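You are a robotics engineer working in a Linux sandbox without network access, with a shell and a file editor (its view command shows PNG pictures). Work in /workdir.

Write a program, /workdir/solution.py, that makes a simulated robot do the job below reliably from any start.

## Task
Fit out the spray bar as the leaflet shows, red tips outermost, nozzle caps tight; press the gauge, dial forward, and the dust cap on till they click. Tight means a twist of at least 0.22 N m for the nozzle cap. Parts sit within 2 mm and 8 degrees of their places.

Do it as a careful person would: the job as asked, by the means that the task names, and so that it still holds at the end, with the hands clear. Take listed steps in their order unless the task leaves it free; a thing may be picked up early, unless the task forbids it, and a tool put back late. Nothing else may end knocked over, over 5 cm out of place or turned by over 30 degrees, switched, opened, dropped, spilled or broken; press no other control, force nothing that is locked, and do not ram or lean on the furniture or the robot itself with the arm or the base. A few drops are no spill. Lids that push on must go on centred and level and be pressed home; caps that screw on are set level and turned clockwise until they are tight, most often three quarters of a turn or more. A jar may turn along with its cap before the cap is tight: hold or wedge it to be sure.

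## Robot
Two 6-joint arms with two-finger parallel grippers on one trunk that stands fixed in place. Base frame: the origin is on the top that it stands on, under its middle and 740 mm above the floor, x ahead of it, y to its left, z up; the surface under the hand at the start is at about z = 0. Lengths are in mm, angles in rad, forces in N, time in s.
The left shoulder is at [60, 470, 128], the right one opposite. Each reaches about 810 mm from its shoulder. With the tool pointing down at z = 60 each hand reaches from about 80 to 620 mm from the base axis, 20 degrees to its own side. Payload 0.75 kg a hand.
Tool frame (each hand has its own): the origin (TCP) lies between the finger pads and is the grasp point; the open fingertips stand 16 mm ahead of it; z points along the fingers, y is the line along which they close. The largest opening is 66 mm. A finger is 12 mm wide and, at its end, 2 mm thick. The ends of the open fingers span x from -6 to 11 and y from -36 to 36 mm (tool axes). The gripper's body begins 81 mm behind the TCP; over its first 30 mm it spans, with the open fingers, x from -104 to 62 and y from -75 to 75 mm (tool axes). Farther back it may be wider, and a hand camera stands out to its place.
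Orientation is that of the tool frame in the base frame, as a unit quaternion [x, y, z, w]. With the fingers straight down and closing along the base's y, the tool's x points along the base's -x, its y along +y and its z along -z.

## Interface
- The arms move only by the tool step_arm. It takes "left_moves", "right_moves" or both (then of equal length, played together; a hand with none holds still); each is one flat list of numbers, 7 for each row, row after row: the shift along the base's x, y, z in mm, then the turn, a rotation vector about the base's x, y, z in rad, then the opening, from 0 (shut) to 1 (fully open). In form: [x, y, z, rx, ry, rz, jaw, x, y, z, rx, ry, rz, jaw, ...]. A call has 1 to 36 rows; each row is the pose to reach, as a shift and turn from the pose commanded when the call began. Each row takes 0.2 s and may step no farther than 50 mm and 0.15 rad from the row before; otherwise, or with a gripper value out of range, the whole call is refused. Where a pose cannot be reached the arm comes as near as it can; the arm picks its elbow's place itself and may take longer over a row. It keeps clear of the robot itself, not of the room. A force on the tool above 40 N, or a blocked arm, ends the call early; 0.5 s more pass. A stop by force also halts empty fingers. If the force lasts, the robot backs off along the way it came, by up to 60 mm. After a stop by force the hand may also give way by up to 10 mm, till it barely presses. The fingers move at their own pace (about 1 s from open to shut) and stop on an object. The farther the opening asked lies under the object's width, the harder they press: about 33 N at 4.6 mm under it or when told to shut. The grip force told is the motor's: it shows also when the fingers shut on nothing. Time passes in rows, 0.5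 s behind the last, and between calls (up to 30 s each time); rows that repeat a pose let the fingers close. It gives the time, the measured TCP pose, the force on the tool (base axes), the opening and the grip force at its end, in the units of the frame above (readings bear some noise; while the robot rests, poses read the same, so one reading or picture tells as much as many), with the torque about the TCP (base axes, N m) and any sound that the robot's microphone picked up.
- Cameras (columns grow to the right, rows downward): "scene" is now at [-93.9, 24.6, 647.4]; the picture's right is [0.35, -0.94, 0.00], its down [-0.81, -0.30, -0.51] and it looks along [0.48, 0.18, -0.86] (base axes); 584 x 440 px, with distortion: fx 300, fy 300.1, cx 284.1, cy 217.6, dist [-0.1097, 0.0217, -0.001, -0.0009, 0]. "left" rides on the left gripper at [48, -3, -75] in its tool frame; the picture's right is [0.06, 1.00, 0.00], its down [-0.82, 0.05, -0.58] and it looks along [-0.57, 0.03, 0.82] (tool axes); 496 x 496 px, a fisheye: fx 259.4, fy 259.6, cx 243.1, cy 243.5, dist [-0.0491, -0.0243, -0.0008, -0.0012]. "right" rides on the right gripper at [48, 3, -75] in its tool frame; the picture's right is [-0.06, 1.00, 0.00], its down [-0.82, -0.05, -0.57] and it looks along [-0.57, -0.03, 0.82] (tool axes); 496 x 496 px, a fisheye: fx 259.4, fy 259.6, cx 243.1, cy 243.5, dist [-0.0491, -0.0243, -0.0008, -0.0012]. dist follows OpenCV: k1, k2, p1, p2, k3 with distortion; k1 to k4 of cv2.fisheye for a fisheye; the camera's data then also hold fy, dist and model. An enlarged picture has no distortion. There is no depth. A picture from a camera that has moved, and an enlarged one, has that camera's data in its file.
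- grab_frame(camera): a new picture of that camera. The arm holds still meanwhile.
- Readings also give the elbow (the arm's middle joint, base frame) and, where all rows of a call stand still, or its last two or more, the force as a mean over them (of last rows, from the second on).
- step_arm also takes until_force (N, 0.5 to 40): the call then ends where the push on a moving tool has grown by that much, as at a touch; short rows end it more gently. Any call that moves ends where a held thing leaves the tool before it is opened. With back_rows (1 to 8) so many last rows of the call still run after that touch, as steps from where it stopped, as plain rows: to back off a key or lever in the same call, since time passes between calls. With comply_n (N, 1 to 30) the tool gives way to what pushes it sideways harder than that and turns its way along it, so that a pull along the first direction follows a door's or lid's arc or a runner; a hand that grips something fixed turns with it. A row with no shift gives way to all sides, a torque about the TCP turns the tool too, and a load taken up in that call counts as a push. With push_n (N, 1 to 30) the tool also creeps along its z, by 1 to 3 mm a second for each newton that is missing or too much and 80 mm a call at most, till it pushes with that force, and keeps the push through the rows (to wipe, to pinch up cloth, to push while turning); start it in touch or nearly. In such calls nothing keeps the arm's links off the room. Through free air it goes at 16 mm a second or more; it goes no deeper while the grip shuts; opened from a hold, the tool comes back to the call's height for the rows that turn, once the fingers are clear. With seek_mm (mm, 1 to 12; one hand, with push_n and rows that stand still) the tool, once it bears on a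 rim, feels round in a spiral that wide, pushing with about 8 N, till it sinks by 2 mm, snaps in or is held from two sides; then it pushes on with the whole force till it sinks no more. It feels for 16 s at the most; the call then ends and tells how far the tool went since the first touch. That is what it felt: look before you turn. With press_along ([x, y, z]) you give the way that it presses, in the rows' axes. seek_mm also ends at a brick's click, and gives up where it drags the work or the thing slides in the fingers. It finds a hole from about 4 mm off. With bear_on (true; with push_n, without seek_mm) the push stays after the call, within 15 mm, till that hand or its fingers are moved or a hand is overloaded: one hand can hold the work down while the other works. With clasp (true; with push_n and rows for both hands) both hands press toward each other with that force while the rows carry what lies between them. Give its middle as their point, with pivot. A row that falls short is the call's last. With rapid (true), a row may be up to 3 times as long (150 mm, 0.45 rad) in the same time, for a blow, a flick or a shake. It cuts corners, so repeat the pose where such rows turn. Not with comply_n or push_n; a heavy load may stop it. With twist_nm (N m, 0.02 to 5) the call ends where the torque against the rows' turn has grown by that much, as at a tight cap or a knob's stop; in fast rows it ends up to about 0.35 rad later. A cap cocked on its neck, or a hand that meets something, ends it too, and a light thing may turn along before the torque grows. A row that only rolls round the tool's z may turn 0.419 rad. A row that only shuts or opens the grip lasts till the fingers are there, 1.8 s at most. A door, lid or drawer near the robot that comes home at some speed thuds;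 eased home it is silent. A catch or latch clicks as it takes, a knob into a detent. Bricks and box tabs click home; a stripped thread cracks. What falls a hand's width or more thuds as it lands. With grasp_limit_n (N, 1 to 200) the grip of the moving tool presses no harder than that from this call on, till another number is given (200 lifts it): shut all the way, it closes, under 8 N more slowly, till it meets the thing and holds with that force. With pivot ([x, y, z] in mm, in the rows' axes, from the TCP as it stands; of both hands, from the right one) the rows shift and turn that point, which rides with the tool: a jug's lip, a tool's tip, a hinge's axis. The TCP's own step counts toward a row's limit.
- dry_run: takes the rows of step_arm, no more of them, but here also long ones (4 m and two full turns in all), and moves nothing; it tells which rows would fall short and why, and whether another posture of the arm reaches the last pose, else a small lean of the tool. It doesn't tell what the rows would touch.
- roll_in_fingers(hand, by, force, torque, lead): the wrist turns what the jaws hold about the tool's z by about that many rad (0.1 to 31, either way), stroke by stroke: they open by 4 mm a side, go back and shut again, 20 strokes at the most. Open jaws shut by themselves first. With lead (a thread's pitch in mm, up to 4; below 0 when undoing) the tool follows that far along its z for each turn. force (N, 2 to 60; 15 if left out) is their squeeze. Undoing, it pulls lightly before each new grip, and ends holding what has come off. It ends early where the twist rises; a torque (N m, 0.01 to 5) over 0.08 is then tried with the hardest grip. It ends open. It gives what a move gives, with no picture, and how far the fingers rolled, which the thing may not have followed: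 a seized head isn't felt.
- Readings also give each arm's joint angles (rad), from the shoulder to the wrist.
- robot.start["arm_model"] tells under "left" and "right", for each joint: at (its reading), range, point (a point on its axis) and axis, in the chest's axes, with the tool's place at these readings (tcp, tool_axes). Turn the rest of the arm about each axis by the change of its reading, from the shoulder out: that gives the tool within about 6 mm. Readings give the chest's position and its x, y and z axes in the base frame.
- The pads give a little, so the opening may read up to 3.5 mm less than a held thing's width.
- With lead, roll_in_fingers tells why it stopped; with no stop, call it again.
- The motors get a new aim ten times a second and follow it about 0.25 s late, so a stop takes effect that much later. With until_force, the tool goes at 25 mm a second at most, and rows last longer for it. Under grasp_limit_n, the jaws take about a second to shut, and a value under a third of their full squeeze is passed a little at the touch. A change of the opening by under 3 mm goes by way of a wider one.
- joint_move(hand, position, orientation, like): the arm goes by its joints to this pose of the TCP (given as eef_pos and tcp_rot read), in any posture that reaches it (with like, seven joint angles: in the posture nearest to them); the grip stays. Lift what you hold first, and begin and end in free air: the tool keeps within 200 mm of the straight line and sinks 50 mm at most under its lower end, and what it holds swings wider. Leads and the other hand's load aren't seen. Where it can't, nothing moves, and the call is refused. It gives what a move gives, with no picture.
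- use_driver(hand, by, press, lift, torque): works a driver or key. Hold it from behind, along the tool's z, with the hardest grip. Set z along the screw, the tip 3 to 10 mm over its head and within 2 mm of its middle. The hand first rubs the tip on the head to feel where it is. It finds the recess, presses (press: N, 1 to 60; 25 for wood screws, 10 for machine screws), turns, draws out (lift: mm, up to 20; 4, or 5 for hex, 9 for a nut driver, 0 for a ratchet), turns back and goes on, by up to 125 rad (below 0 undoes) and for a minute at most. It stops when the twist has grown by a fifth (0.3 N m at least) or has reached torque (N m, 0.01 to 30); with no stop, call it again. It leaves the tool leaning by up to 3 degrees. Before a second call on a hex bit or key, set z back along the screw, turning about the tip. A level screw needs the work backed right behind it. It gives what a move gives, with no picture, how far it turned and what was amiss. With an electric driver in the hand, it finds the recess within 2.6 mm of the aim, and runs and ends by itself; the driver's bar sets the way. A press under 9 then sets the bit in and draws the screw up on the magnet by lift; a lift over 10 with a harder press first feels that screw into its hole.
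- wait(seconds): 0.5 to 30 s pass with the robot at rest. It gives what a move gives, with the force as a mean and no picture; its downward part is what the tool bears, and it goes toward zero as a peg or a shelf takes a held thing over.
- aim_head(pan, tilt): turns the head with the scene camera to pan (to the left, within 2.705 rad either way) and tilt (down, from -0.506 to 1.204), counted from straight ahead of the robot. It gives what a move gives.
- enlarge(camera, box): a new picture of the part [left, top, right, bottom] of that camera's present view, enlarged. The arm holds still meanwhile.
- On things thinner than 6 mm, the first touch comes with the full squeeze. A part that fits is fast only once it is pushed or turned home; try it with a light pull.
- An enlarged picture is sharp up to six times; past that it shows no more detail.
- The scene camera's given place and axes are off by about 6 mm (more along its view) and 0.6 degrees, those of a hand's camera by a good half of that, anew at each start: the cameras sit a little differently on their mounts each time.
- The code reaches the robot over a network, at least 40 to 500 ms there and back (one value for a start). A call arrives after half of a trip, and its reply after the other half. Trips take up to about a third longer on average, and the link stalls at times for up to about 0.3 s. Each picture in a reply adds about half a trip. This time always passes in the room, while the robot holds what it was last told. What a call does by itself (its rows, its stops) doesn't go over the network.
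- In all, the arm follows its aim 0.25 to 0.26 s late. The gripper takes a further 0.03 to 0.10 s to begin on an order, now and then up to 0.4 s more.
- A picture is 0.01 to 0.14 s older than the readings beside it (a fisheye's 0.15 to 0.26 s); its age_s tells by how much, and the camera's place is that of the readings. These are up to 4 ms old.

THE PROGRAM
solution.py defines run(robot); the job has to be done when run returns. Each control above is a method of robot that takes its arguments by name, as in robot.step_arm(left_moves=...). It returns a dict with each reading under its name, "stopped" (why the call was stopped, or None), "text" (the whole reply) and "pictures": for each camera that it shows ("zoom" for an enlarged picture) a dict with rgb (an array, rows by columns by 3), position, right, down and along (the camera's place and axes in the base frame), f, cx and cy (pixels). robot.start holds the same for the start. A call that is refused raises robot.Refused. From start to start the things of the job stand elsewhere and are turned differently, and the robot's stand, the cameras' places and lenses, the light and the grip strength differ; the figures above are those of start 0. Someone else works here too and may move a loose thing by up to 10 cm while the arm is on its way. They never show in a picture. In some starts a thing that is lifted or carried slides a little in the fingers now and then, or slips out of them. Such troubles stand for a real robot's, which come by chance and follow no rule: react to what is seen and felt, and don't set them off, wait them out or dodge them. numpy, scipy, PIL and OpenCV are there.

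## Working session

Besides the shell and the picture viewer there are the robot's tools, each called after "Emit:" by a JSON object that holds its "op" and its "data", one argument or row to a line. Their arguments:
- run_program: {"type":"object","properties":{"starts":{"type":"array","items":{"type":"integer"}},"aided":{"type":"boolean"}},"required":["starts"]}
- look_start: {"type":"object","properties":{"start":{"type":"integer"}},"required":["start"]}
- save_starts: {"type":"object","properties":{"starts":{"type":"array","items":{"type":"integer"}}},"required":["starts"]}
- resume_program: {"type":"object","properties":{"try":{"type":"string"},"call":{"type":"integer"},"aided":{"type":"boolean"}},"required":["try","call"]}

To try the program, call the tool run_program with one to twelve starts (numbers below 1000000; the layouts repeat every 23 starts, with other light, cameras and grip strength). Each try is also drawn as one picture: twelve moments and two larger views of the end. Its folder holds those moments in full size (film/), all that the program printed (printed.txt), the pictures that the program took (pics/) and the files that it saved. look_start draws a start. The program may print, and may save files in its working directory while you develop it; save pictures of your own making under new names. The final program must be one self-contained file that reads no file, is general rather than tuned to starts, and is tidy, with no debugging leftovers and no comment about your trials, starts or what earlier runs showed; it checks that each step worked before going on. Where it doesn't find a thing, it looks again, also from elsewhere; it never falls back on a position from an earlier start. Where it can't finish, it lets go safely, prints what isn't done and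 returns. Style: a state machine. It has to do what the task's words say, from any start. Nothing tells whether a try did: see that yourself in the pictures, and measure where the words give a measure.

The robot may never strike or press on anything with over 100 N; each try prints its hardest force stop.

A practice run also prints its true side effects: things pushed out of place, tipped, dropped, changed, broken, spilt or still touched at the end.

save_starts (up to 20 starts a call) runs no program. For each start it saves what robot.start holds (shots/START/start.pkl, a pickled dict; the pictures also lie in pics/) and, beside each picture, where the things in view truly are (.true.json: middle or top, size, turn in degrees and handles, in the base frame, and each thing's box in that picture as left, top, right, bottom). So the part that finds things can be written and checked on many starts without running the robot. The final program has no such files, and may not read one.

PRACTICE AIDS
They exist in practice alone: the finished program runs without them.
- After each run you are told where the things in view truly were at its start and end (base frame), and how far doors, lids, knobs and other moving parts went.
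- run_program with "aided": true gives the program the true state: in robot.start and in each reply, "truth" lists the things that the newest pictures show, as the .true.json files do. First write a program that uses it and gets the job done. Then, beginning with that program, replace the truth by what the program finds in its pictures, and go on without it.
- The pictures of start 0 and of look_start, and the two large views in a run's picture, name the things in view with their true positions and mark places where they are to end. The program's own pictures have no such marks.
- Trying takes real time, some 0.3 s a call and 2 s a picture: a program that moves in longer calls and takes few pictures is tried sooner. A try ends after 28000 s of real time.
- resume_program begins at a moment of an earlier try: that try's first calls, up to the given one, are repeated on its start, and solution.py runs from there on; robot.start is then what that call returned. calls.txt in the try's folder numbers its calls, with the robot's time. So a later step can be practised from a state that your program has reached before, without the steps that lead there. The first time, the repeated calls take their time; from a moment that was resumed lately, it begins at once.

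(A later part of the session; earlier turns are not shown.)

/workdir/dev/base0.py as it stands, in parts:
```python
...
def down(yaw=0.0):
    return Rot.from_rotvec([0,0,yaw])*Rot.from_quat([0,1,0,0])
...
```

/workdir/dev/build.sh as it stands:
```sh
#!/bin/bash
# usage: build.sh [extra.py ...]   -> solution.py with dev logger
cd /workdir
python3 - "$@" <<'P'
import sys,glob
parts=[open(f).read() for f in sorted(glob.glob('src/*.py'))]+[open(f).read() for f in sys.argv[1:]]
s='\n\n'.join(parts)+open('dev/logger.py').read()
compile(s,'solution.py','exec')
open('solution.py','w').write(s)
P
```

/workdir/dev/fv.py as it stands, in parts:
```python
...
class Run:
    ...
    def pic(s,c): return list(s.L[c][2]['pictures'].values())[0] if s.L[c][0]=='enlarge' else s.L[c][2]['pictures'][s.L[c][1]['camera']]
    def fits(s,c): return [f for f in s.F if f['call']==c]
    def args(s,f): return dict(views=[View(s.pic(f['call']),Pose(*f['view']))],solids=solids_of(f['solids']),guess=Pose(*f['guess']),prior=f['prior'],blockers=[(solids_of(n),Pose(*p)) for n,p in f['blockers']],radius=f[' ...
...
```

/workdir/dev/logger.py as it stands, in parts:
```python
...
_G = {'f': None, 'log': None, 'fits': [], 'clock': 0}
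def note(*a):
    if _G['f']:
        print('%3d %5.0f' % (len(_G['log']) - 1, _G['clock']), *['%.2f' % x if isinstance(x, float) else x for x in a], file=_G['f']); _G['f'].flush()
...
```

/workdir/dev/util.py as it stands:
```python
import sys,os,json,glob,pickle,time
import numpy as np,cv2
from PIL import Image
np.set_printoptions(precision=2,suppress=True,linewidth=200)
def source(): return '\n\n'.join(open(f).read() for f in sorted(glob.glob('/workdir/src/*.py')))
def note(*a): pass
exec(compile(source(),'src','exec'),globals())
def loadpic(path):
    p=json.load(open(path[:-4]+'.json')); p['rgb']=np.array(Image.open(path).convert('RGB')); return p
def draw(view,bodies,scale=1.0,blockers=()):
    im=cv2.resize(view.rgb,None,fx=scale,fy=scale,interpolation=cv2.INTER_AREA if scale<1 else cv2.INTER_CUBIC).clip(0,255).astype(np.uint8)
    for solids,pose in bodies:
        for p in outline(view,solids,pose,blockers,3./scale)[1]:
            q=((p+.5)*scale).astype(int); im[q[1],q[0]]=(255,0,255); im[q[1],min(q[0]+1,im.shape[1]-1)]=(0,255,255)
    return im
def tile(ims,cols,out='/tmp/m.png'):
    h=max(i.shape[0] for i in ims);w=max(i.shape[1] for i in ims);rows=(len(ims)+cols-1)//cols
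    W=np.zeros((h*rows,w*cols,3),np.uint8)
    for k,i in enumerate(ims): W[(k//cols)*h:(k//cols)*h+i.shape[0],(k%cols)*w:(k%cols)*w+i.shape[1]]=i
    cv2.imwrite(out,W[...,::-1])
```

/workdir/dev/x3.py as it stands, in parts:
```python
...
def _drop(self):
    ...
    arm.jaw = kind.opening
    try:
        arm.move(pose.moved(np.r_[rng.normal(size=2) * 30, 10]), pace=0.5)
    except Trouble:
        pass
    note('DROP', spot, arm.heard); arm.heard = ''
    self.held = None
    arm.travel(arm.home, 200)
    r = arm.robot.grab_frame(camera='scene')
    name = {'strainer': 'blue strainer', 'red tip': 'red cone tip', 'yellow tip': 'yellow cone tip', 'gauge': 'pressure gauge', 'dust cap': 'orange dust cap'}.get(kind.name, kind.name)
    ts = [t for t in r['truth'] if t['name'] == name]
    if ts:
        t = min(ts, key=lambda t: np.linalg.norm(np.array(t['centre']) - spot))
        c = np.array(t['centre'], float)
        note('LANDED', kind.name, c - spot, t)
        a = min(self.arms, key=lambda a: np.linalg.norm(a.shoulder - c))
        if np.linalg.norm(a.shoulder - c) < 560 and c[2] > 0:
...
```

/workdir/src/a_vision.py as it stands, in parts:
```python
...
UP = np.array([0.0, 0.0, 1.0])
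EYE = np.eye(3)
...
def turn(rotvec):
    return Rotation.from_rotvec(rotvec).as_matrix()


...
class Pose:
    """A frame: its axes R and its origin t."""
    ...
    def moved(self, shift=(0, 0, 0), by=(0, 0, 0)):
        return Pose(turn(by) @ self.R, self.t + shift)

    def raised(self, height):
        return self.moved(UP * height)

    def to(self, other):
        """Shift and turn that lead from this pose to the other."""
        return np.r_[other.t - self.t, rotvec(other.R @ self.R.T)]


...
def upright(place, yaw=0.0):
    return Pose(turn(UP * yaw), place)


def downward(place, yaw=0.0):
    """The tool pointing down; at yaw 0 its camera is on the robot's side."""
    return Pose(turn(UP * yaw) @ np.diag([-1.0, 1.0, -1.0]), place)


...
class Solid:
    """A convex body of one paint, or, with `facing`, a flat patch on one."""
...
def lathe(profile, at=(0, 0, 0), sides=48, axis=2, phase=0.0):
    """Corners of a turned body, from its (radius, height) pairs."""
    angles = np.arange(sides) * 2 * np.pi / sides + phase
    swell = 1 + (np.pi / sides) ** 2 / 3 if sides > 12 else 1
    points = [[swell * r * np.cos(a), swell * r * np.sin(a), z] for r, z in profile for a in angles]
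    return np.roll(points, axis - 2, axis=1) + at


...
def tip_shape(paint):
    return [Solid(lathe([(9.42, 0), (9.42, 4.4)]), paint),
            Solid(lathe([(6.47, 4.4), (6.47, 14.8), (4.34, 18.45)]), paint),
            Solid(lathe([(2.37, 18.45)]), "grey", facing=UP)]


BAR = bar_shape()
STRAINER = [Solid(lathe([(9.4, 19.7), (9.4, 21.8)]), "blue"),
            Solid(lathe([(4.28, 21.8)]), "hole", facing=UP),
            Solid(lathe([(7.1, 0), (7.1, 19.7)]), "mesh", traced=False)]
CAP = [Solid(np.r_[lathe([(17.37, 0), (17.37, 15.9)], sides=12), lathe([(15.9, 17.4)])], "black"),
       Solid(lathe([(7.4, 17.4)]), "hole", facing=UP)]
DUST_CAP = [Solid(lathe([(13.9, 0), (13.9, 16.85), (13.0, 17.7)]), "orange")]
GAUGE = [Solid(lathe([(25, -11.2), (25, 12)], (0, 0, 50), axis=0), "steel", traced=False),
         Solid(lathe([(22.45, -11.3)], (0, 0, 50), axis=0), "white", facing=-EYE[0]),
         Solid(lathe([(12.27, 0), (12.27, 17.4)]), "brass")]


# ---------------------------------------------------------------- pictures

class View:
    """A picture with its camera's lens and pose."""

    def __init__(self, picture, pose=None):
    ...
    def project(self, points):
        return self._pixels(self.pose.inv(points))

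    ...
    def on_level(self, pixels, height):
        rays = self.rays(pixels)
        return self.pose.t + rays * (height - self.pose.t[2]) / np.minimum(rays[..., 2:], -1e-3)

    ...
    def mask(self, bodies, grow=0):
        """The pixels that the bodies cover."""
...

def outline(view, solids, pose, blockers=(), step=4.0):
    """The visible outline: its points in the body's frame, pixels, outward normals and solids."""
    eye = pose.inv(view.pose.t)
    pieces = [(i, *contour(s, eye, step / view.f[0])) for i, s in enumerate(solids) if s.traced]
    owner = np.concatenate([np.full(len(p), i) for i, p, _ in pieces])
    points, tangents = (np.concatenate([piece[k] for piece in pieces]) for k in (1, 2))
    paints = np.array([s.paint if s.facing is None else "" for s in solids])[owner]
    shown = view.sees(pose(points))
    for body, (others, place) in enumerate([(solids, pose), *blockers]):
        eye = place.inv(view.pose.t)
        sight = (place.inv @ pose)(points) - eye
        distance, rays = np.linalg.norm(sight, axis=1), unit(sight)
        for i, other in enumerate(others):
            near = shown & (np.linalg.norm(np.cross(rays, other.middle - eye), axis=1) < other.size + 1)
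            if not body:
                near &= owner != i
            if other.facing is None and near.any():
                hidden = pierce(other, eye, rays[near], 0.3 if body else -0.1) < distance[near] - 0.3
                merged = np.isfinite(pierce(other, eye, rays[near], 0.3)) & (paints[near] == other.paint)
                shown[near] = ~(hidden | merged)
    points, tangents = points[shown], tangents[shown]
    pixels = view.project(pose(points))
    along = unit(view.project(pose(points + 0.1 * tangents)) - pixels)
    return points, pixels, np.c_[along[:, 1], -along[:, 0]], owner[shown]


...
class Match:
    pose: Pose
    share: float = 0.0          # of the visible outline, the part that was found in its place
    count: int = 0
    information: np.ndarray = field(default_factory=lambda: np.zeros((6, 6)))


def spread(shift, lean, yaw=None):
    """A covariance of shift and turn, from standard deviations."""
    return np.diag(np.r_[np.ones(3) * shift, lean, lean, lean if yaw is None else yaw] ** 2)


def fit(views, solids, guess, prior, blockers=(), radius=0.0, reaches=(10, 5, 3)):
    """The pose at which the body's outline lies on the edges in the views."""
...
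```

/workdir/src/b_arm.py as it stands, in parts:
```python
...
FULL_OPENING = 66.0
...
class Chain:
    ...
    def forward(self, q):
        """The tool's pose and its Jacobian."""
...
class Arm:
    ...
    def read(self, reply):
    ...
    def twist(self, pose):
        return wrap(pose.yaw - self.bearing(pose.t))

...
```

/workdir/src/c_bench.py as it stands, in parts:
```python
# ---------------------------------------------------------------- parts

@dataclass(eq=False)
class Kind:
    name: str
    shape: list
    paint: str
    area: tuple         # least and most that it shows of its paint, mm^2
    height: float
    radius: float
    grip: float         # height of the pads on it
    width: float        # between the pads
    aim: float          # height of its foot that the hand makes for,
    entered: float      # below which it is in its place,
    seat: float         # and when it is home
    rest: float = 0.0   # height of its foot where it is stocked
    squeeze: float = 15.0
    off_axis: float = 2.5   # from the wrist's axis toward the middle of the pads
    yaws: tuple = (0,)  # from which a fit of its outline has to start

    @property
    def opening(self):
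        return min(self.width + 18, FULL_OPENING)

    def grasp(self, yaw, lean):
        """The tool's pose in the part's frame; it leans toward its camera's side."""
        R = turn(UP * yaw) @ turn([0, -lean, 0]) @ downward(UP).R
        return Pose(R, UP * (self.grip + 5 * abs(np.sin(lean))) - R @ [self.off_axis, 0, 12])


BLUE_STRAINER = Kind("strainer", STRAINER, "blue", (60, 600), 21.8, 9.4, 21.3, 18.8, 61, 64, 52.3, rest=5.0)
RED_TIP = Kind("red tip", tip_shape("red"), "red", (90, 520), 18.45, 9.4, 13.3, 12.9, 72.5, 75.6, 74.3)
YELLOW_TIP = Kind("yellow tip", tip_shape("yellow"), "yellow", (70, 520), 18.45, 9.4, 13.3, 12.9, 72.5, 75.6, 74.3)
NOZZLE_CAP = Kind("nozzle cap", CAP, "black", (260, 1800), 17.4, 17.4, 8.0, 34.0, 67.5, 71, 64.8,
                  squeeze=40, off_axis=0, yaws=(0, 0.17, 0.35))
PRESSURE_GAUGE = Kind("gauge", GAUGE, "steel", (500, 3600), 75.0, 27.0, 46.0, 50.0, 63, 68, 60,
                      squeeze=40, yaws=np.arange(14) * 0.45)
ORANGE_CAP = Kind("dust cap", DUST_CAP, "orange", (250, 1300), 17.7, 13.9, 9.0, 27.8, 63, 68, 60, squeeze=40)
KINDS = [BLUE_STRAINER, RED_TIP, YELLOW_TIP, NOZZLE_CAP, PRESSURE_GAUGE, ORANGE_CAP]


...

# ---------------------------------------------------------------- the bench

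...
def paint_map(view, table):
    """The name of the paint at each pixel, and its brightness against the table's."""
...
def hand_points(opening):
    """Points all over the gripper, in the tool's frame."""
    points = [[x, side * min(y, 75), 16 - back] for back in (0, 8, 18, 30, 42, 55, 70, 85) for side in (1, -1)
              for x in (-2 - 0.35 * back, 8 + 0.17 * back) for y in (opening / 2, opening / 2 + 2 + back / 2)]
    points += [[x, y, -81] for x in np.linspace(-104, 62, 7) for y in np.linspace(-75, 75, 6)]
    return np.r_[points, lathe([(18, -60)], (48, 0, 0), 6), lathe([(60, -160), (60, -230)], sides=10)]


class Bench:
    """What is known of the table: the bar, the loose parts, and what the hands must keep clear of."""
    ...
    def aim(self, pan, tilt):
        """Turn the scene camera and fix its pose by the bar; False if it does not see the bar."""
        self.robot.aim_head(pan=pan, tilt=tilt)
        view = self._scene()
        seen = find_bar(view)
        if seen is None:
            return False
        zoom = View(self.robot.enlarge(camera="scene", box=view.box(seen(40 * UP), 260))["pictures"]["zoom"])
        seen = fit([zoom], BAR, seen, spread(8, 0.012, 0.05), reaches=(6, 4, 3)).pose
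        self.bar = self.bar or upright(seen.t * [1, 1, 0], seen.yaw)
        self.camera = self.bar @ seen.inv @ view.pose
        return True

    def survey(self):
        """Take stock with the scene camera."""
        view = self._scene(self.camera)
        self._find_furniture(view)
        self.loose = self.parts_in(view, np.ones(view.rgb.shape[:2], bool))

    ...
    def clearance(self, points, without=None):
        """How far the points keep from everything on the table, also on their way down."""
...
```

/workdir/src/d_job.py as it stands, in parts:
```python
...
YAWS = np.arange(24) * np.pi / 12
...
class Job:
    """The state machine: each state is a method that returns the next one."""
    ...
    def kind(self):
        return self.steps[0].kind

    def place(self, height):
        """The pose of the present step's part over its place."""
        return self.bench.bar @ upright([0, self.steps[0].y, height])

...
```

View /tmp/m.png

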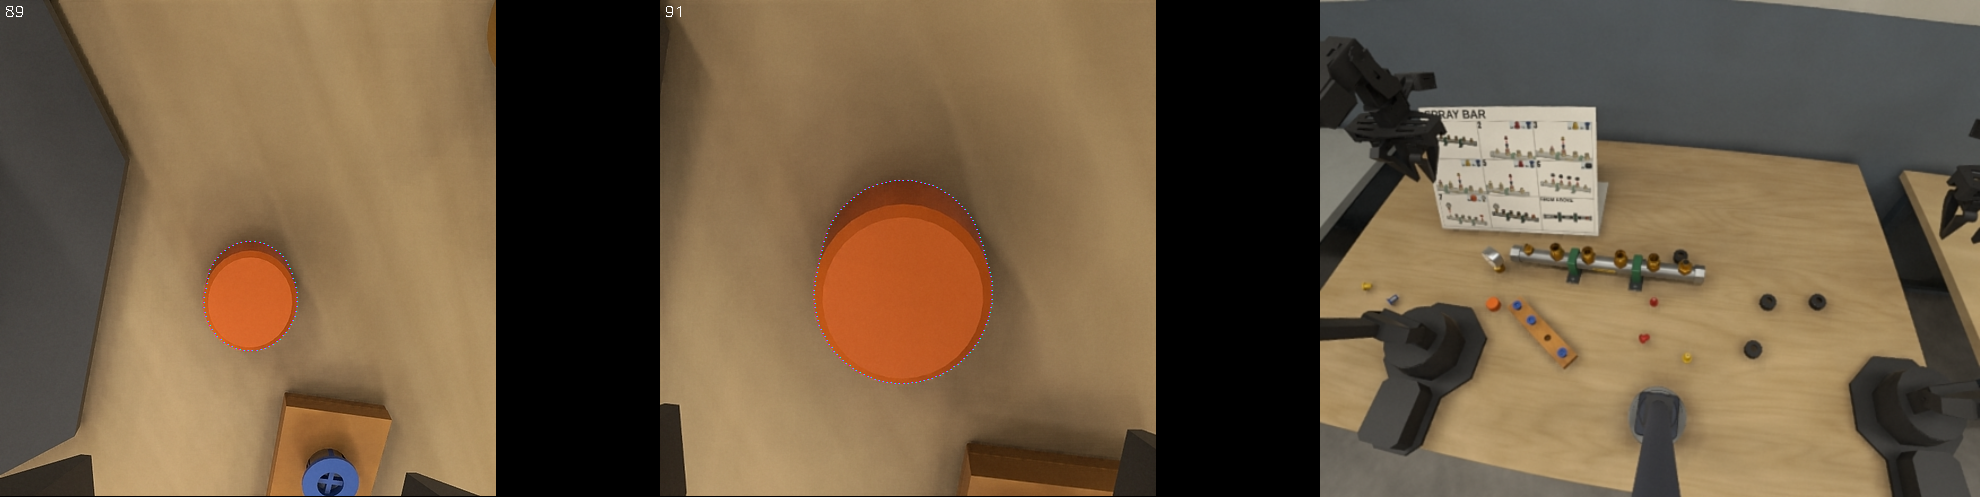

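```bash
cd /workdir
grep -l dry_run runs/*/calls.txt | head -3; cd dev; python3 - <<'E'
from fv import *
R=Run('016_start6')
r=R.L[92][2]; print(r['left hand out of reach, approached as far as the arm can'])
E
cat > x4.py <<'E'
def _choose(self):
    self.bench.survey()
    part = [p for p in self.bench.loose if p.kind is ORANGE_CAP][0]
    for arm in self.arms[:1]:
        for lean in (0, 0.26, 0.52):
            for yaw in YAWS[::2]:
                pose = part.pose @ part.kind.grasp(yaw, lean)
                up = pose.raised(130)
                start = arm.chain.forward(arm.aim)[0]
                rows = [np.r_[start.to(p), 0.7] for p in (up, pose)]
                t0 = _G['clock']
                r = arm.robot.dry_run(**{arm.hand + '_moves': np.ravel(rows).tolist()})
                gap = self.bench.clearance(pose(hand_points(46)), part)
                note(lean, np.degrees(yaw), np.degrees(arm.twist(pose)), float(gap), {k: v for k, v in r.items() if k not in ('pictures', 'truth')} if yaw == 0 and lean == 0 else r['text'].replace('\n', ' | '))
Job.choose = _choose
Job.calibrate = lambda self: self.choose
E
./build.sh dev/x4.py
```

```text
row 2 (row 2: the arm would meet the robot's body; short by 12.0 mm and 0.0 rad)
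```

Emit:
{"op": "run_program", "data": {
  "starts": [6],
  "aided": true
}}

```text
start 6: the program ran to its end; ended at 16 s after 42 calls; force stops 0; side effects: none; picture: runs/017_start6/film.png
truly, at the start (base frame, mm): blue strainer middle [177.0, 319.0, 16.0], turned -125.0 degrees; blue strainer middle [148.0, 278.0, 16.0], turned -125.0 degrees; blue strainer middle [120.0, 237.0, 16.0], turned -125.0 degrees; blue strainer middle [91.0, 196.0, 16.0], turned -125.0 degrees; red cone tip middle [165.0, 137.0, 10.0], turned -123.0 degrees; yellow cone tip middle [120.0, -47.0, 10.0], turned -81.0 degrees; yellow cone tip middle [180.0, -55.0, 10.0], turned -64.0 degrees; red cone tip middle [234.0, 33.0, 10.0], turned -120.0 degrees; nozzle cap middle [151.0, -177.0, 9.0], turned -62.0 degrees; nozzle cap middle [356.0, -16.0, 9.0], turned -61.0 degrees; nozzle cap middle [261.0, -148.0, 9.0], turned -106.0 degrees; nozzle cap middle [261.0, -214.0, 9.0], turned -99.0 degrees; pressure gauge middle [272.0, 404.0, 38.0], turned -117.0 degrees; orange dust cap middle [177.0, 381.0, 9.0], turned -72.0 degrees; leaflet middle [478.0, 406.0, 133.0], turned -86.0 degrees; strainer rack middle [134.0, 257.0, 7.0], turned -125.0 degrees
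truly, at the end (base frame, mm): blue strainer middle [177.0, 319.0, 16.0], turned -125.0 degrees; blue strainer middle [148.0, 278.0, 16.0], turned -125.0 degrees; blue strainer middle [120.0, 237.0, 16.0], turned -125.0 degrees; blue strainer middle [91.0, 196.0, 16.0], turned -125.0 degrees; red cone tip middle [165.0, 137.0, 10.0], turned -123.0 degrees; yellow cone tip middle [120.0, -47.0, 10.0], turned -81.0 degrees; yellow cone tip middle [180.0, -55.0, 10.0], turned -64.0 degrees; red cone tip middle [234.0, 33.0, 10.0], turned -120.0 degrees; nozzle cap middle [151.0, -177.0, 9.0], turned -62.0 degrees; nozzle cap middle [356.0, -16.0, 9.0], turned -61.0 degrees; nozzle cap middle [261.0, -148.0, 9.0], turned -106.0 degrees; nozzle cap middle [261.0, -214.0, 9.0], turned -99.0 degrees; pressure gauge middle [272.0, 404.0, 38.0], turned -117.0 degrees; orange dust cap middle [177.0, 381.0, 9.0], turned -72.0 degrees; leaflet middle [478.0, 406.0, 133.0], turned -86.0 degrees; strainer rack middle [134.0, 257.0, 7.0], turned -125.0 degrees
```

```bash
cd /workdir; head -1 runs/017_start6/dev.txt >/dev/null; sed -n 3p runs/017_start6/dev.txt | cut -c1-700; sed -n '4,$p' runs/017_start6/dev.txt | cut -c10- | sed -E 's/clock: [0-9.]+ \| //; s/the arm would meet the robot.s body/BODY/; s/ and [0-9.]+ rad//' | cut -c1-130
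```

```text
  5     6 STATE _choose strainer
 0 0.00 36.61 2.00 {'stopped': None, 'text': "left hand would fall short: row 2 (row 2: BODY; short by 36.0 mm; no clear posture r
 0 30.00 66.31 2.00 left hand would fall short: row 2 (row 2: BODY; short by 58.0 mm; no clear posture reaches the last pose from 
 0 60.00 96.23 7.39 left hand would fall short: row 2 (row 2: BODY; short by 61.0 mm; no clear posture reaches the last pose from 
 0 90.00 126.41 -13.68 left hand would fall short: row 2 (row 2: BODY; short by 55.0 mm; no clear posture reaches the last pose fr
 0 120.00 156.80 -25.33 left hand would fall short: row 2 (row 2: BODY; short by 22.0 mm; no clear posture reaches the last pose f
 0 150.00 -172.70 -17.22 left hand would fall short: row 1, 2 (row 1: joint 6 at its end (1 is at the shoulder); short by 12.0 mm;
 0 180.00 -142.24 -39.37 left hand would fall short: row 2 (row 2: BODY; short by 47.0 mm; no clear posture reaches the last pose 
 0 210.00 -111.94 2.00 left hand would fall short: row 2 (row 2: BODY; short by 60.0 mm; no clear posture reaches the last pose fr
 0 240.00 -81.88 7.56 left hand would fall short: row 2 (row 2: BODY; short by 62.0 mm; no clear posture reaches the last pose fro
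 0 270.00 -52.07 -5.39 left hand would fall short: row 2 (row 2: BODY; short by 53.0 mm; no clear posture reaches the last pose fr
 0 300.00 -22.46 5.21 left hand would fall short: row 2 (row 2: BODY; short by 13.0 mm; no clear posture reaches the last pose fro
 0 330.00 7.06 2.00 every row is in reach
 0.26 0.00 37.33 -18.53 left hand would fall short: row 2 (row 2: BODY; short by 51.0 mm; no clear posture reaches the last pose f
 0.26 30.00 67.41 1.39 left hand would fall short: row 2 (row 2: BODY; short by 61.0 mm; no clear posture reaches the last pose fr
 0.26 60.00 97.43 9.59 left hand would fall short: row 2 (row 2: BODY; short by 57.0 mm; no clear posture reaches the last pose fr
 0.26 90.00 127.38 -13.73 left hand would fall short: row 2 (row 2: BODY; short by 40.0 mm; no clear posture reaches the last pose
 0.26 120.00 157.28 0.98 every row is in reach
 0.26 150.00 -172.85 1.62 left hand would fall short: row 1, 2 (row 1: joint 6 at its end (1 is at the shoulder); short by 12.0 mm
 0.26 180.00 -142.98 -16.30 left hand would fall short: row 2 (row 2: BODY; short by 15.0 mm; no clear posture reaches the last po
 0.26 210.00 -113.06 -3.39 left hand would fall short: row 2 (row 2: BODY; short by 54.0 mm; no clear posture reaches the last pos
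 0.26 240.00 -83.08 6.95 left hand would fall short: row 2 (row 2: BODY; short by 64.0 mm; no clear posture reaches the last pose 
 0.26 270.00 -53.03 -14.28 left hand would fall short: row 2 (row 2: BODY; short by 59.0 mm; no clear posture reaches the last pos
 0.26 300.00 -22.92 -5.12 left hand would fall short: row 2 (row 2: BODY; short by 35.0 mm; no clear posture reaches the last pose
 0.26 330.00 7.21 -7.22 left hand would fall short: row 2 (row 2: BODY; short by 26.0 mm; no clear posture reaches the last pose f
 0.52 0.00 38.07 -32.99 left hand would fall short: row 2 (row 2: BODY; short by 60.0 mm; no clear posture reaches the last pose f
 0.52 30.00 68.52 1.01 left hand would fall short: row 2 (row 2: BODY; short by 65.0 mm; no clear posture reaches the last pose fr
 0.52 60.00 98.61 8.38 left hand would fall short: row 2 (row 2: BODY; short by 53.0 mm; no clear posture reaches the last pose fr
 0.52 90.00 128.31 3.18 every row is in reach
 0.52 120.00 157.73 -5.82 every row is in reach
 0.52 150.00 -173.00 -4.89 left hand would fall short: row 1, 2 (row 1: joint 6 at its end (1 is at the shoulder); short by 11.0 m
 0.52 180.00 -143.68 -14.53 every row is in reach
 0.52 210.00 -114.14 -12.82 left hand would fall short: row 2 (row 2: BODY; short by 43.0 mm; no clear posture reaches the last po
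 0.52 240.00 -84.26 -6.31 left hand would fall short: row 2 (row 2: BODY; short by 67.0 mm; no clear posture reaches the last pose
 0.52 270.00 -53.99 -14.71 left hand would fall short: row 2 (row 2: BODY; short by 63.0 mm; no clear posture reaches the last pos
 0.52 300.00 -23.40 -33.51 left hand would fall short: row 2 (row 2: BODY; short by 51.0 mm; no clear posture reaches the last pos
 0.52 330.00 7.36 -36.73 left hand would fall short: row 2 (row 2: BODY; short by 51.0 mm; no clear posture reaches the last pose 
```

```bash
cd /workdir && cp -r src /tmp/src_before_general && python3 - <<'E'
p='src/a_vision.py'; s=open(p).read()
old=s[s.index('STRAINER = ['):s.index('# ---------------------------------------------------------------- pictures')]
new='''STRAINER = [Solid(lathe([(9.4, 19.7), (9.4, 21.8)]), "blue"),
            Solid(lathe([(4.28, 21.8)]), "hole", facing=UP),
            Solid(lathe([(7.1, 0), (7.1, 19.7)]), "mesh", traced=False)]
FALLEN_STRAINER = STRAINER[:2] + [Solid(lathe([(5.6, 0), (7.1, 2), (7.1, 19.7)]), "blue")]
CAP = [Solid(np.r_[lathe([(17.37, 0), (17.37, 15.9)], sides=12), lathe([(15.9, 17.4)])], "black"),
       Solid(lathe([(7.4, 17.4)]), "hole", facing=UP),
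       Solid(lathe([(13.4, 0)]), "black", facing=-UP)]
DUST_CAP = [Solid(lathe([(13.9, 0), (13.9, 16.85), (13.0, 17.7)]), "orange"),
            Solid(lathe([(10.3, 0)]), "black", facing=-UP)]
GAUGE = [Solid(lathe([(25, -11.2), (25, 12)], (0, 0, 50), axis=0), "steel", traced=False),
         Solid(lathe([(22.45, -11.3)], (0, 0, 50), axis=0), "white", facing=-EYE[0]),
         Solid(lathe([(24, 12.1)], (0, 0, 50), axis=0), "grey", facing=EYE[0]),
         Solid(lathe([(12.27, 0), (12.27, 17.4)]), "brass")]


'''
s=s.replace(old,new)
s=s.replace('''def downward(place, yaw=0.0):
    """The tool pointing down; at yaw 0 its camera is on the robot's side."""
    return Pose(turn(UP * yaw) @ np.diag([-1.0, 1.0, -1.0]), place)''','''def downward(place, yaw=0.0, lean=0.0):
    """The tool pointing down.  At yaw 0 its camera is on the robot's side; it leans toward that side."""
    return Pose(turn(UP * yaw) @ turn([0, np.pi - lean, 0]), place)''')
s=s.replace('''    information: np.ndarray = field(default_factory=lambda: np.zeros((6, 6)))
''','''    information: np.ndarray = field(default_factory=lambda: np.zeros((6, 6)))

    @property
    def score(self):
        return self.share * self.count
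''')
open(p,'w').write(s)

p='src/c_bench.py'; s=open(p).read()
old=s[:s.index('# ---------------------------------------------------------------- the bench')]
new='''# ---------------------------------------------------------------- parts

@dataclass(eq=False)
class Kind:
    name: str
    shape: list
    paint: str
    area: tuple             # least and most that it shows of its paint, mm^2
    height: float
    radius: float
    grip: float             # height of the pads on it
    width: float            # between the pads
    aim: float              # height of its foot that the hand makes for,
    entered: float          # below which it is in its place,
    seat: float             # and when it is home
    tilts: tuple = (0, np.pi / 2, np.pi)    # at which it can rest on the table
    steady: float = 0.26    # it settles at one of those from this far off
    rest: float = 0.0       # height of its foot where it is stocked
    squeeze: float = 40.0
    off_axis: float = 2.5   # from the wrist's axis toward the middle of the pads
    yaws: tuple = (0,)      # from which a fit of its outline has to start
    fallen: list = None     # its shape when it is not upright, if more of it shows then

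    @property
    def opening(self):
        return min(self.width + 18, FULL_OPENING)

    def resting(self, R, place):
        """Its pose on the table with these axes, its middle over the place."""
        lowest = min((solid.corners @ R[2]).min() for solid in self.shape)
        return Pose(R, [*(place - R[:, 2] * self.height / 2)[:2], -lowest])


ALL_ROUND = np.arange(14) * np.pi / 7
BLUE_STRAINER = Kind("strainer", STRAINER, "blue", (60, 600), 21.8, 9.4, 21.3, 18.8, 61, 64, 52.3,
                     tilts=(0, 1.41, np.pi), rest=4.0, squeeze=15, fallen=FALLEN_STRAINER)
RED_TIP, YELLOW_TIP = (Kind(paint + " tip", tip_shape(paint), paint, (70, 520), 18.45, 9.4, 13.3, 12.9,
                            72.5, 75.6, 74.3, tilts=(0, 1.83), steady=0.42, squeeze=15)
                       for paint in ("red", "yellow"))
NOZZLE_CAP = Kind("nozzle cap", CAP, "black", (260, 1800), 17.4, 17.4, 8.0, 34.0, 67.5, 71, 64.8,
                  off_axis=0, yaws=(0, 0.17, 0.35))
PRESSURE_GAUGE = Kind("gauge", GAUGE, "steel", (500, 3600), 75.0, 27.0, 46.0, 50.0, 63, 68, 60,
                      tilts=(0, 1.59, -1.59), steady=0.11, yaws=ALL_ROUND)
ORANGE_CAP = Kind("dust cap", DUST_CAP, "orange", (250, 1300), 17.7, 13.9, 9.0, 27.8, 63, 68, 60)
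KINDS = [BLUE_STRAINER, RED_TIP, YELLOW_TIP, NOZZLE_CAP, PRESSURE_GAUGE, ORANGE_CAP]


@dataclass(eq=False)
class Part:
    kind: Kind
    pose: Pose
    studied: bool = False   # from near by, so that its tilt and heading are known

    @property
    def middle(self):
        return self.pose(UP * self.kind.height / 2)

    @property
    def standing(self):
        return self.pose.lean < 0.7

    @property
    def lying(self):
        return 0.7 <= self.pose.lean < 2.4

    @property
    def oriented(self):
        """Whether the fingers can close on it along its own y alone."""
        return self.lying or (self.studied and self.kind is PRESSURE_GAUGE)

    @property
    def body(self):
        return (not self.standing and self.kind.fallen) or self.kind.shape, self.pose

    @property
    def hold(self):
        """The point on its axis where the pads take it."""
        kind = self.kind
        return self.pose(UP * (kind.grip if self.standing or self.lying else min(kind.grip, kind.height - 8)))

    def grasp(self, yaw, lean):
        """The tool's pose on it."""
        pads = downward(self.hold, yaw + self.oriented * self.pose.yaw, lean)
        return pads.moved(UP * (1 if self.lying else 5 * abs(np.sin(lean))) - pads.R @ [self.kind.off_axis, 0, 12])

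    def stances(self):
        """The part in each way that it may rest at its place."""
        kind = self.kind
        for tilt in kind.tilts:
            for yaw in ALL_ROUND if abs(np.sin(tilt)) > 0.5 else kind.yaws:
                pose = kind.resting(turn(UP * yaw) @ turn([0, tilt, 0]), self.middle)
                yield Part(kind, pose.raised(0 if tilt else kind.rest))


def recognise(view, part, blockers):
    """The best match in a view, of all the ways that a part may rest near its place."""
    best, most = Match(part.pose), 0
    for stance in part.stances():
        match = fit([view], *stance.body, spread((12, 12, 4), 0.02, 0.3), blockers, 30,
                    (20, 10, 5, 3) if stance.lying else (10, 5, 3))
        score = match.score * (1.1 if stance.standing else 1)
        if score > most and abs(match.pose.t[2] - stance.pose.t[2]) < 11:
            best, most = match, score
    return best


'''
s=s.replace(old,new)
open(p,'w').write(s)
E
cd dev; cat > an28.py <<'E'
from fv import *
import ast,re
# recognise on the forced-drop pictures and on ordinary first looks
ims=[]; t0=time.time(); n=0
K={k.name:k for k in KINDS}
rng=np.random.default_rng(0)
if 'drop' in sys.argv:
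  for s in (1,2,4,6,7,9):
    R=Run('016_start%d'%s); tilt=None
    for l in open('/workdir/runs/016_start%d/dev.txt'%s):
        if ' LANDED ' in l: t=ast.literal_eval(l[l.index('{'):])
        if ' PIC ' in l:
            c=int(l.split()[0]); f=R.fits(c)[0]; a=R.args(f); kind=K[f['solids']]; v=a['views'][0]
            if kind.name not in os.environ.get('K',kind.name): continue
            guess=upright(np.r_[np.array(t['centre'][:2])+rng.normal(size=2)*6,0])
            m=recognise(v,Part(kind,guess),a['blockers']); P=Part(kind,m.pose); n+=1
            ims.append((kind.name,'%d:%d %s true %d got %d  %.2f %d dz %.1f'%(s,c,kind.name,t['tilt'],np.degrees(m.pose.lean),m.share,m.count,P.middle[2]-t['centre'][2]),draw(v,[P.body],1,a['blockers'])))
  ims.sort(key=lambda x:x[0])
  for i in range(0,len(ims),2): print(' | '.join(x[1] for x in ims[i:i+2]))
  tile([x[2][100:400,100:400] for x in ims],6)
else:
  for d in sys.argv[1:]:
    R=Run(d); seen=set(); row=[]
    for f in R.F:
        if f['radius']==22 and f['call'] not in seen:
            seen.add(f['call']); a=R.args(f); kind=K[f['solids']]
            m=recognise(a['views'][0],Part(kind,upright(a['guess'].t)),a['blockers']); n+=1
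            row.append('%d%s %d %.2f'%(f['call'],kind.name[0],np.degrees(m.pose.lean),m.share))
    print(d,', '.join(row))
print((time.time()-t0)/n,'s each')
E
python3 an28.py drop
```

```text
1:100 dust cap true 90 got 89  1.00 75 dz 1.7 | 2:108 dust cap true 90 got 88  1.00 76 dz 1.3
4:100 dust cap true 180 got 179  0.85 107 dz 2.9 | 7:104 dust cap true 90 got 88  1.00 76 dz 2.2
9:98 dust cap true 90 got 88  0.93 66 dz 2.6 | 1:118 gauge true 91 got 90  0.93 183 dz 2.4
2:140 gauge true 91 got 91  0.96 179 dz 0.9 | 4:116 gauge true 91 got 89  0.89 162 dz 0.2
7:120 gauge true 91 got 90  0.82 155 dz 2.7 | 9:116 gauge true 141 got 0  0.68 15 dz 2.0
1:84 nozzle cap true 180 got 179  0.87 133 dz 2.5 | 2:91 nozzle cap true 180 got 179  0.91 148 dz 1.5
4:83 nozzle cap true 180 got 179  0.88 143 dz 0.4 | 6:85 nozzle cap true 0 got 0  0.91 115 dz 1.6
7:86 nozzle cap true 0 got 0  0.91 116 dz 0.8 | 9:81 nozzle cap true 0 got 0  0.93 119 dz 2.0
1:48 red tip true 0 got 0  1.00 49 dz -1.4 | 2:54 red tip true 105 got 105  1.00 55 dz 1.2
4:45 red tip true 105 got 105  1.00 53 dz -0.3 | 6:49 red tip true 105 got 105  1.00 53 dz -0.4
7:50 red tip true 0 got 0  1.00 52 dz 0.3 | 9:46 red tip true 105 got 105  1.00 53 dz 0.8
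1:30 strainer true 81 got 80  0.72 44 dz 1.8 | 2:34 strainer true 180 got 178  1.00 46 dz -1.6
4:29 strainer true 81 got 81  0.56 32 dz -0.9 | 6:34 strainer true 81 got 81  0.72 41 dz -1.7
7:30 strainer true 180 got 178  1.00 44 dz -1.7 | 9:29 strainer true 81 got 80  0.69 40 dz -0.8
1:66 yellow tip true 0 got 0  0.98 49 dz -1.0 | 2:71 yellow tip true 0 got 0  1.00 53 dz -2.0
4:65 yellow tip true 0 got 0  1.00 53 dz -0.8 | 6:67 yellow tip true 105 got 105  0.96 55 dz 1.8
7:71 yellow tip true 0 got 0  0.94 50 dz -1.8 | 9:62 yellow tip true 0 got 0  1.00 57 dz -0.8
0.6032395082361558 s each
```

```bash
cd /workdir/dev; python3 an28.py 015_start0 015_start5 015_start15 015_start19 016_start1 016_start7 | cut -c1-420; python3 - <<'E'
from fv import *
ims=[]
for s,c in ((1,30),(4,29),(6,34),(9,29)):
    R=Run('016_start%d'%s); a=R.args(R.fits(c)[0]); v=a['views'][0]
    m=recognise(v,Part(BLUE_STRAINER,upright(a['guess'].t*[1,1,0])),a['blockers']); P=Part(BLUE_STRAINER,m.pose)
    im=draw(v,[P.body],3); x,y=(3*v.project(P.middle)).astype(int); ims.append(im[y-170:y+170,x-170:x+170])
tile(ims,4)
E
```

```text
015_start0 18s 0 1.00, 42r 0 1.00, 64s 0 0.94, 86y 0 1.00, 114s 0 0.97, 140y 0 0.98, 162y 0 1.00, 188s 0 0.97, 216r 0 1.00, 238n 0 0.88, 254n 0 0.95, 310n 0 0.92, 330n 0 0.94, 390n 0 0.92, 408n 0 0.96, 468n 0 0.94, 487n 0 0.93, 549g 0 0.94, 575d 0 1.00, 596d 0 1.00
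015_start5 18s 0 1.00, 40r 0 1.00, 50r 0 1.00, 73s 0 1.00, 100y 0 0.98, 120s 0 0.94, 143y 0 1.00, 162y 0 1.00, 185s 0 0.97, 208r 0 1.00, 216r 0 0.98, 224r 0 1.00, 232r 0 0.98, 240r 0 1.00, 248r 0 1.00, 256r 0 0.98, 264r 0 1.00, 272r 0 1.00, 280r 0 1.00
015_start15 18s 0 1.00, 45r 0 1.00, 68s 0 0.97, 92y 0 1.00, 111y 0 1.00, 136s 0 0.96, 159y 0 1.00, 182y 0 1.00, 207s 0 0.99, 224s 0 0.96, 254r 0 0.96, 289n 0 0.85, 308n 0 0.94, 371n 0 0.95, 392n 0 0.94, 451n 0 0.94, 470n 0 0.95, 552n 0 0.94
015_start19 18s 0 0.99, 41r 0 1.00, 70s 0 0.99, 93y 0 1.00, 117s 0 0.94, 140y 0 1.00, 171s 0 0.97, 196r 0 1.00, 204r 0 1.00, 212r 0 1.00, 220r 0 0.96, 228r 0 1.00, 236r 0 1.00, 244r 0 1.00, 252r 0 1.00, 260r 0 1.00, 268r 0 1.00
016_start1 18s 0 0.99, 34r 0 1.00, 52y 0 1.00, 70n 0 0.90, 88d 0 1.00, 104g 0 0.98
016_start7 18s 0 0.94, 34r 0 0.98, 54y 0 0.98, 75n 0 0.92, 90d 0 1.00, 108g 0 0.96
0.5548538329989411 s each
```

View /tmp/m.png

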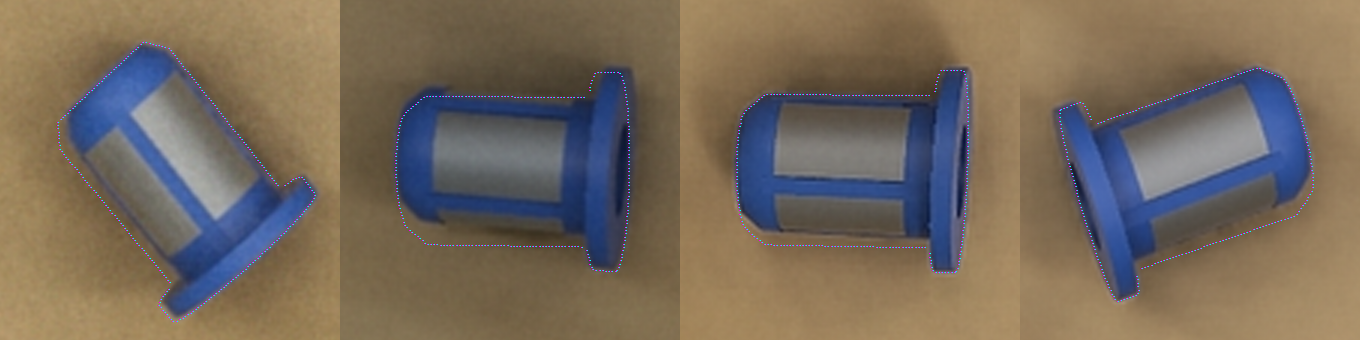

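```bash
cd /workdir && python3 - <<'E'
p='src/a_vision.py'; s=open(p).read()
s=s.replace('Solid(lathe([(7.1, 0), (7.1, 19.7)]), "mesh", traced=False)]','Solid(lathe([(6.35, 0), (6.35, 19.7)]), "mesh", traced=False)]')
s=s.replace('lathe([(5.6, 0), (7.1, 2), (7.1, 19.7)])','lathe([(4.7, 0), (6.35, 2.2), (6.35, 19.7)])')
open(p,'w').write(s)
E
cd dev; K=strainer python3 an28.py drop; cat > an29.py <<'E'
from fv import *
import ast
# survey recall on scene pictures with dropped parts
N={'blue strainer':'strainer','red cone tip':'red tip','yellow cone tip':'yellow tip','nozzle cap':'nozzle cap','pressure gauge':'gauge','orange dust cap':'dust cap'}
class Fake:
    def __init__(s,R,calls): s.R=R; s.calls=list(calls)
    def __getattr__(s,n): return lambda **kw: s.R.L[s.calls.pop(0)][2]
ims=[]
for s in (1,2,4,6,7,9):
    R=Run('016_start%d'%s); i=[k for k,l in enumerate(R.L) if l[0]=='aim_head'][0]
    c=[k for k,l in enumerate(R.L) if l[0]=='grab_frame' and l[1]['camera']=='scene'][-1]
    B=Bench(Fake(R,[i,i+1,i+2,c]),[np.array([60,470,128.]),np.array([60,-470,128.])]); B.aim(.15,.95); B.survey()
    out=[]
    for t in R.L[c][2]['truth']:
        if t['name'] in N:
            d=min([np.hypot(*(p.middle[:2]-t['centre'][:2])) for p in B.loose if p.kind.name==N[t['name']]]+[999])
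            if t['tilt']>10 or d>20: out.append('%s%s t%d d%.0f'%(N[t['name']],t['centre'][:2] if d>25 else '',t['tilt'],d))
    print(s,len(B.loose),out)
    im=R.pic(c)['rgb'].copy(); v=View(R.pic(c),B.camera)
    for p in B.loose: cv2.putText(im,p.kind.name[0],tuple((v.project(p.middle)+[5,-5]).astype(int).tolist()),0,.4,(0,255,0),1)
    ims.append(im[100:420])
tile(ims,3)
E
python3 an29.py
```

```text
1:30 strainer true 81 got 80  0.93 56 dz 2.4 | 2:34 strainer true 180 got 179  1.00 45 dz 1.4
4:29 strainer true 81 got 81  0.69 41 dz 1.6 | 6:34 strainer true 81 got 81  0.84 49 dz 1.2
7:30 strainer true 180 got 179  1.00 44 dz 1.0 | 9:29 strainer true 81 got 81  0.80 48 dz 1.8
0.5621064503987631 s each
1 13 ['strainer[370.0, 536.0] t81 d362', 'red tip[402.0, 670.0] t0 d521', 'nozzle cap t180 d13', 'gauge[402.0, 329.0] t91 d28', 'dust cap t90 d18']
2 12 ['strainer[267.0, 562.0] t180 d201', 'red tip t105 d11', 'nozzle cap t180 d4', 'gauge t91 d23', 'dust cap[-86.0, 118.0] t90 d999']
4 13 ['strainer[290.0, 535.0] t81 d374', 'red tip t105 d21', 'yellow tip[262.0, 757.0] t0 d196', 'yellow tip t0 d20', 'nozzle cap t180 d15', 'gauge[397.0, 597.0] t91 d41', 'dust cap t180 d20']
6 12 ['strainer[152.0, 628.0] t81 d310', 'red tip t105 d5', 'yellow tip[174.0, 716.0] t105 d764']
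7 14 ['strainer t180 d2', 'red tip t104 d4', 'gauge t91 d9', 'dust cap[267.0, -29.0] t90 d999']
9 10 ['strainer[306.0, 565.0] t81 d341', 'red tip t105 d3', 'gauge[456.0, 477.0] t141 d999', 'dust cap[454.0, 583.0] t90 d999']
```

View /tmp/m.png

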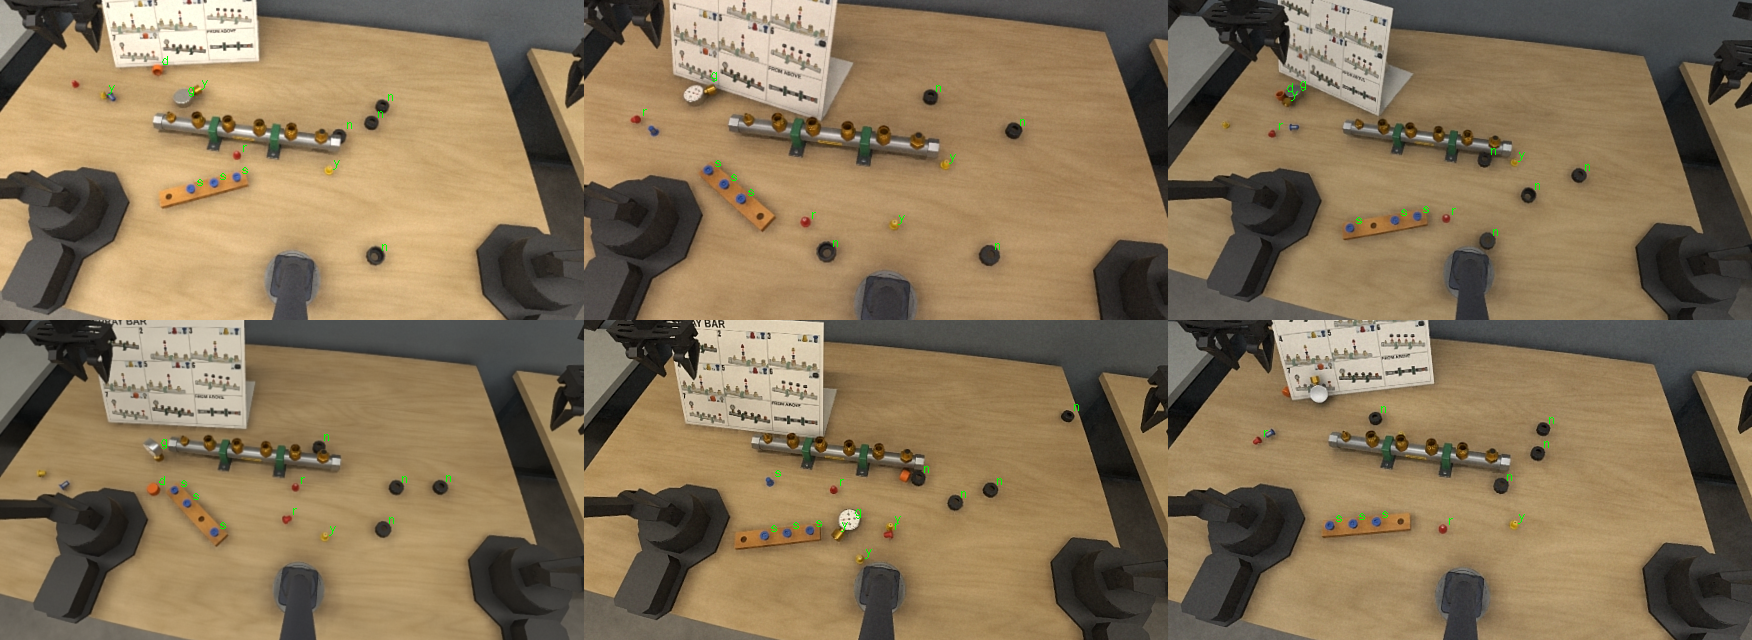

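```bash
cd /workdir/dev; cat > an30.py <<'E'
from fv import *
import ast
COL={'wood':(200,170,120),'rack':(150,90,30),'red':(255,0,0),'orange':(255,140,0),'yellow':(255,255,0),'blue':(0,0,255),'steel':(190,190,190),'black':(0,0,0),'':(255,255,255)}
ims=[]
for s,name,at in ((1,'s',(370,536,8)),(2,'s',(267,562,10)),(4,'s',(290,535,8)),(9,'s',(306,565,8)),(7,'d',(267,-29,13)),(9,'d',(454,583,13))):
    R=Run('016_start%d'%s)
    c=[k for k,l in enumerate(R.L) if l[0]=='grab_frame' and l[1]['camera']=='scene'][-1]
    v=View(R.pic(c)); pl=v.on_level(v.grid,0)[...,:2]; table=((pl>[0,-400])&(pl<[500,600])).all(-1)
    p=paint_map(v,table)[0]; x,y=v.project(np.array(at,float)).astype(int)
    col=np.array([[COL[q] for q in r] for r in p[y-15:y+15,x-15:x+15]],np.uint8)
    ims+=[cv2.resize(i,None,fx=7,fy=7,interpolation=0) for i in (R.pic(c)['rgb'][y-15:y+15,x-15:x+15],col)]
tile(ims,6)
# hues of parts in hand pictures, against the picture's median
import collections
out=collections.defaultdict(list)
for d in glob.glob('/workdir/runs/01[56]_*'):
    R=Run(d)
    for f in R.F:
        if f['radius']==22 and f['share']>.8 and f['solids']!='gauge':
            a=R.args(f); v=a['views'][0]; m=cv2.erode(v.mask([(a['solids'][:1],Pose(*f['pose']))]).astype(np.uint8),np.ones((7,7)))>0
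            logs=np.log(v.rgb+3); logs-=np.median(logs.reshape(-1,3),0); q=np.median(logs[m],0)
            out[f['solids']].append(np.r_[np.diff(q),q[0],q.max()])
for k,v in out.items(): print(k,len(v),np.percentile(v,[0,50,100],axis=0).T.tolist().__repr__()[:0],*np.percentile(v,[0,50,100],axis=0).T)
E
python3 an30.py
```

```text
strainer 23  [0.54 0.61 0.67] [0.82 0.87 0.96] [-1.13 -0.96 -0.71] [0.36 0.52 0.75]
red tip 13  [-0.98 -0.89 -0.83] [0.02 0.1  0.15] [-0.18 -0.13 -0.1 ] [-0.18 -0.13 -0.1 ]
yellow tip 18  [-0.08 -0.05 -0.02] [-1.46 -1.09 -0.88] [0.03 0.07 0.17] [0.03 0.07 0.17]
nozzle cap 61  [0.11 0.14 0.16] [0.25 0.28 0.31] [-1.12 -1.01 -0.77] [-0.68 -0.61 -0.33]
dust cap 17  [-0.55 -0.51 -0.49] [-0.6  -0.5  -0.47] [0.21 0.29 0.29] [0.21 0.29 0.29]
```

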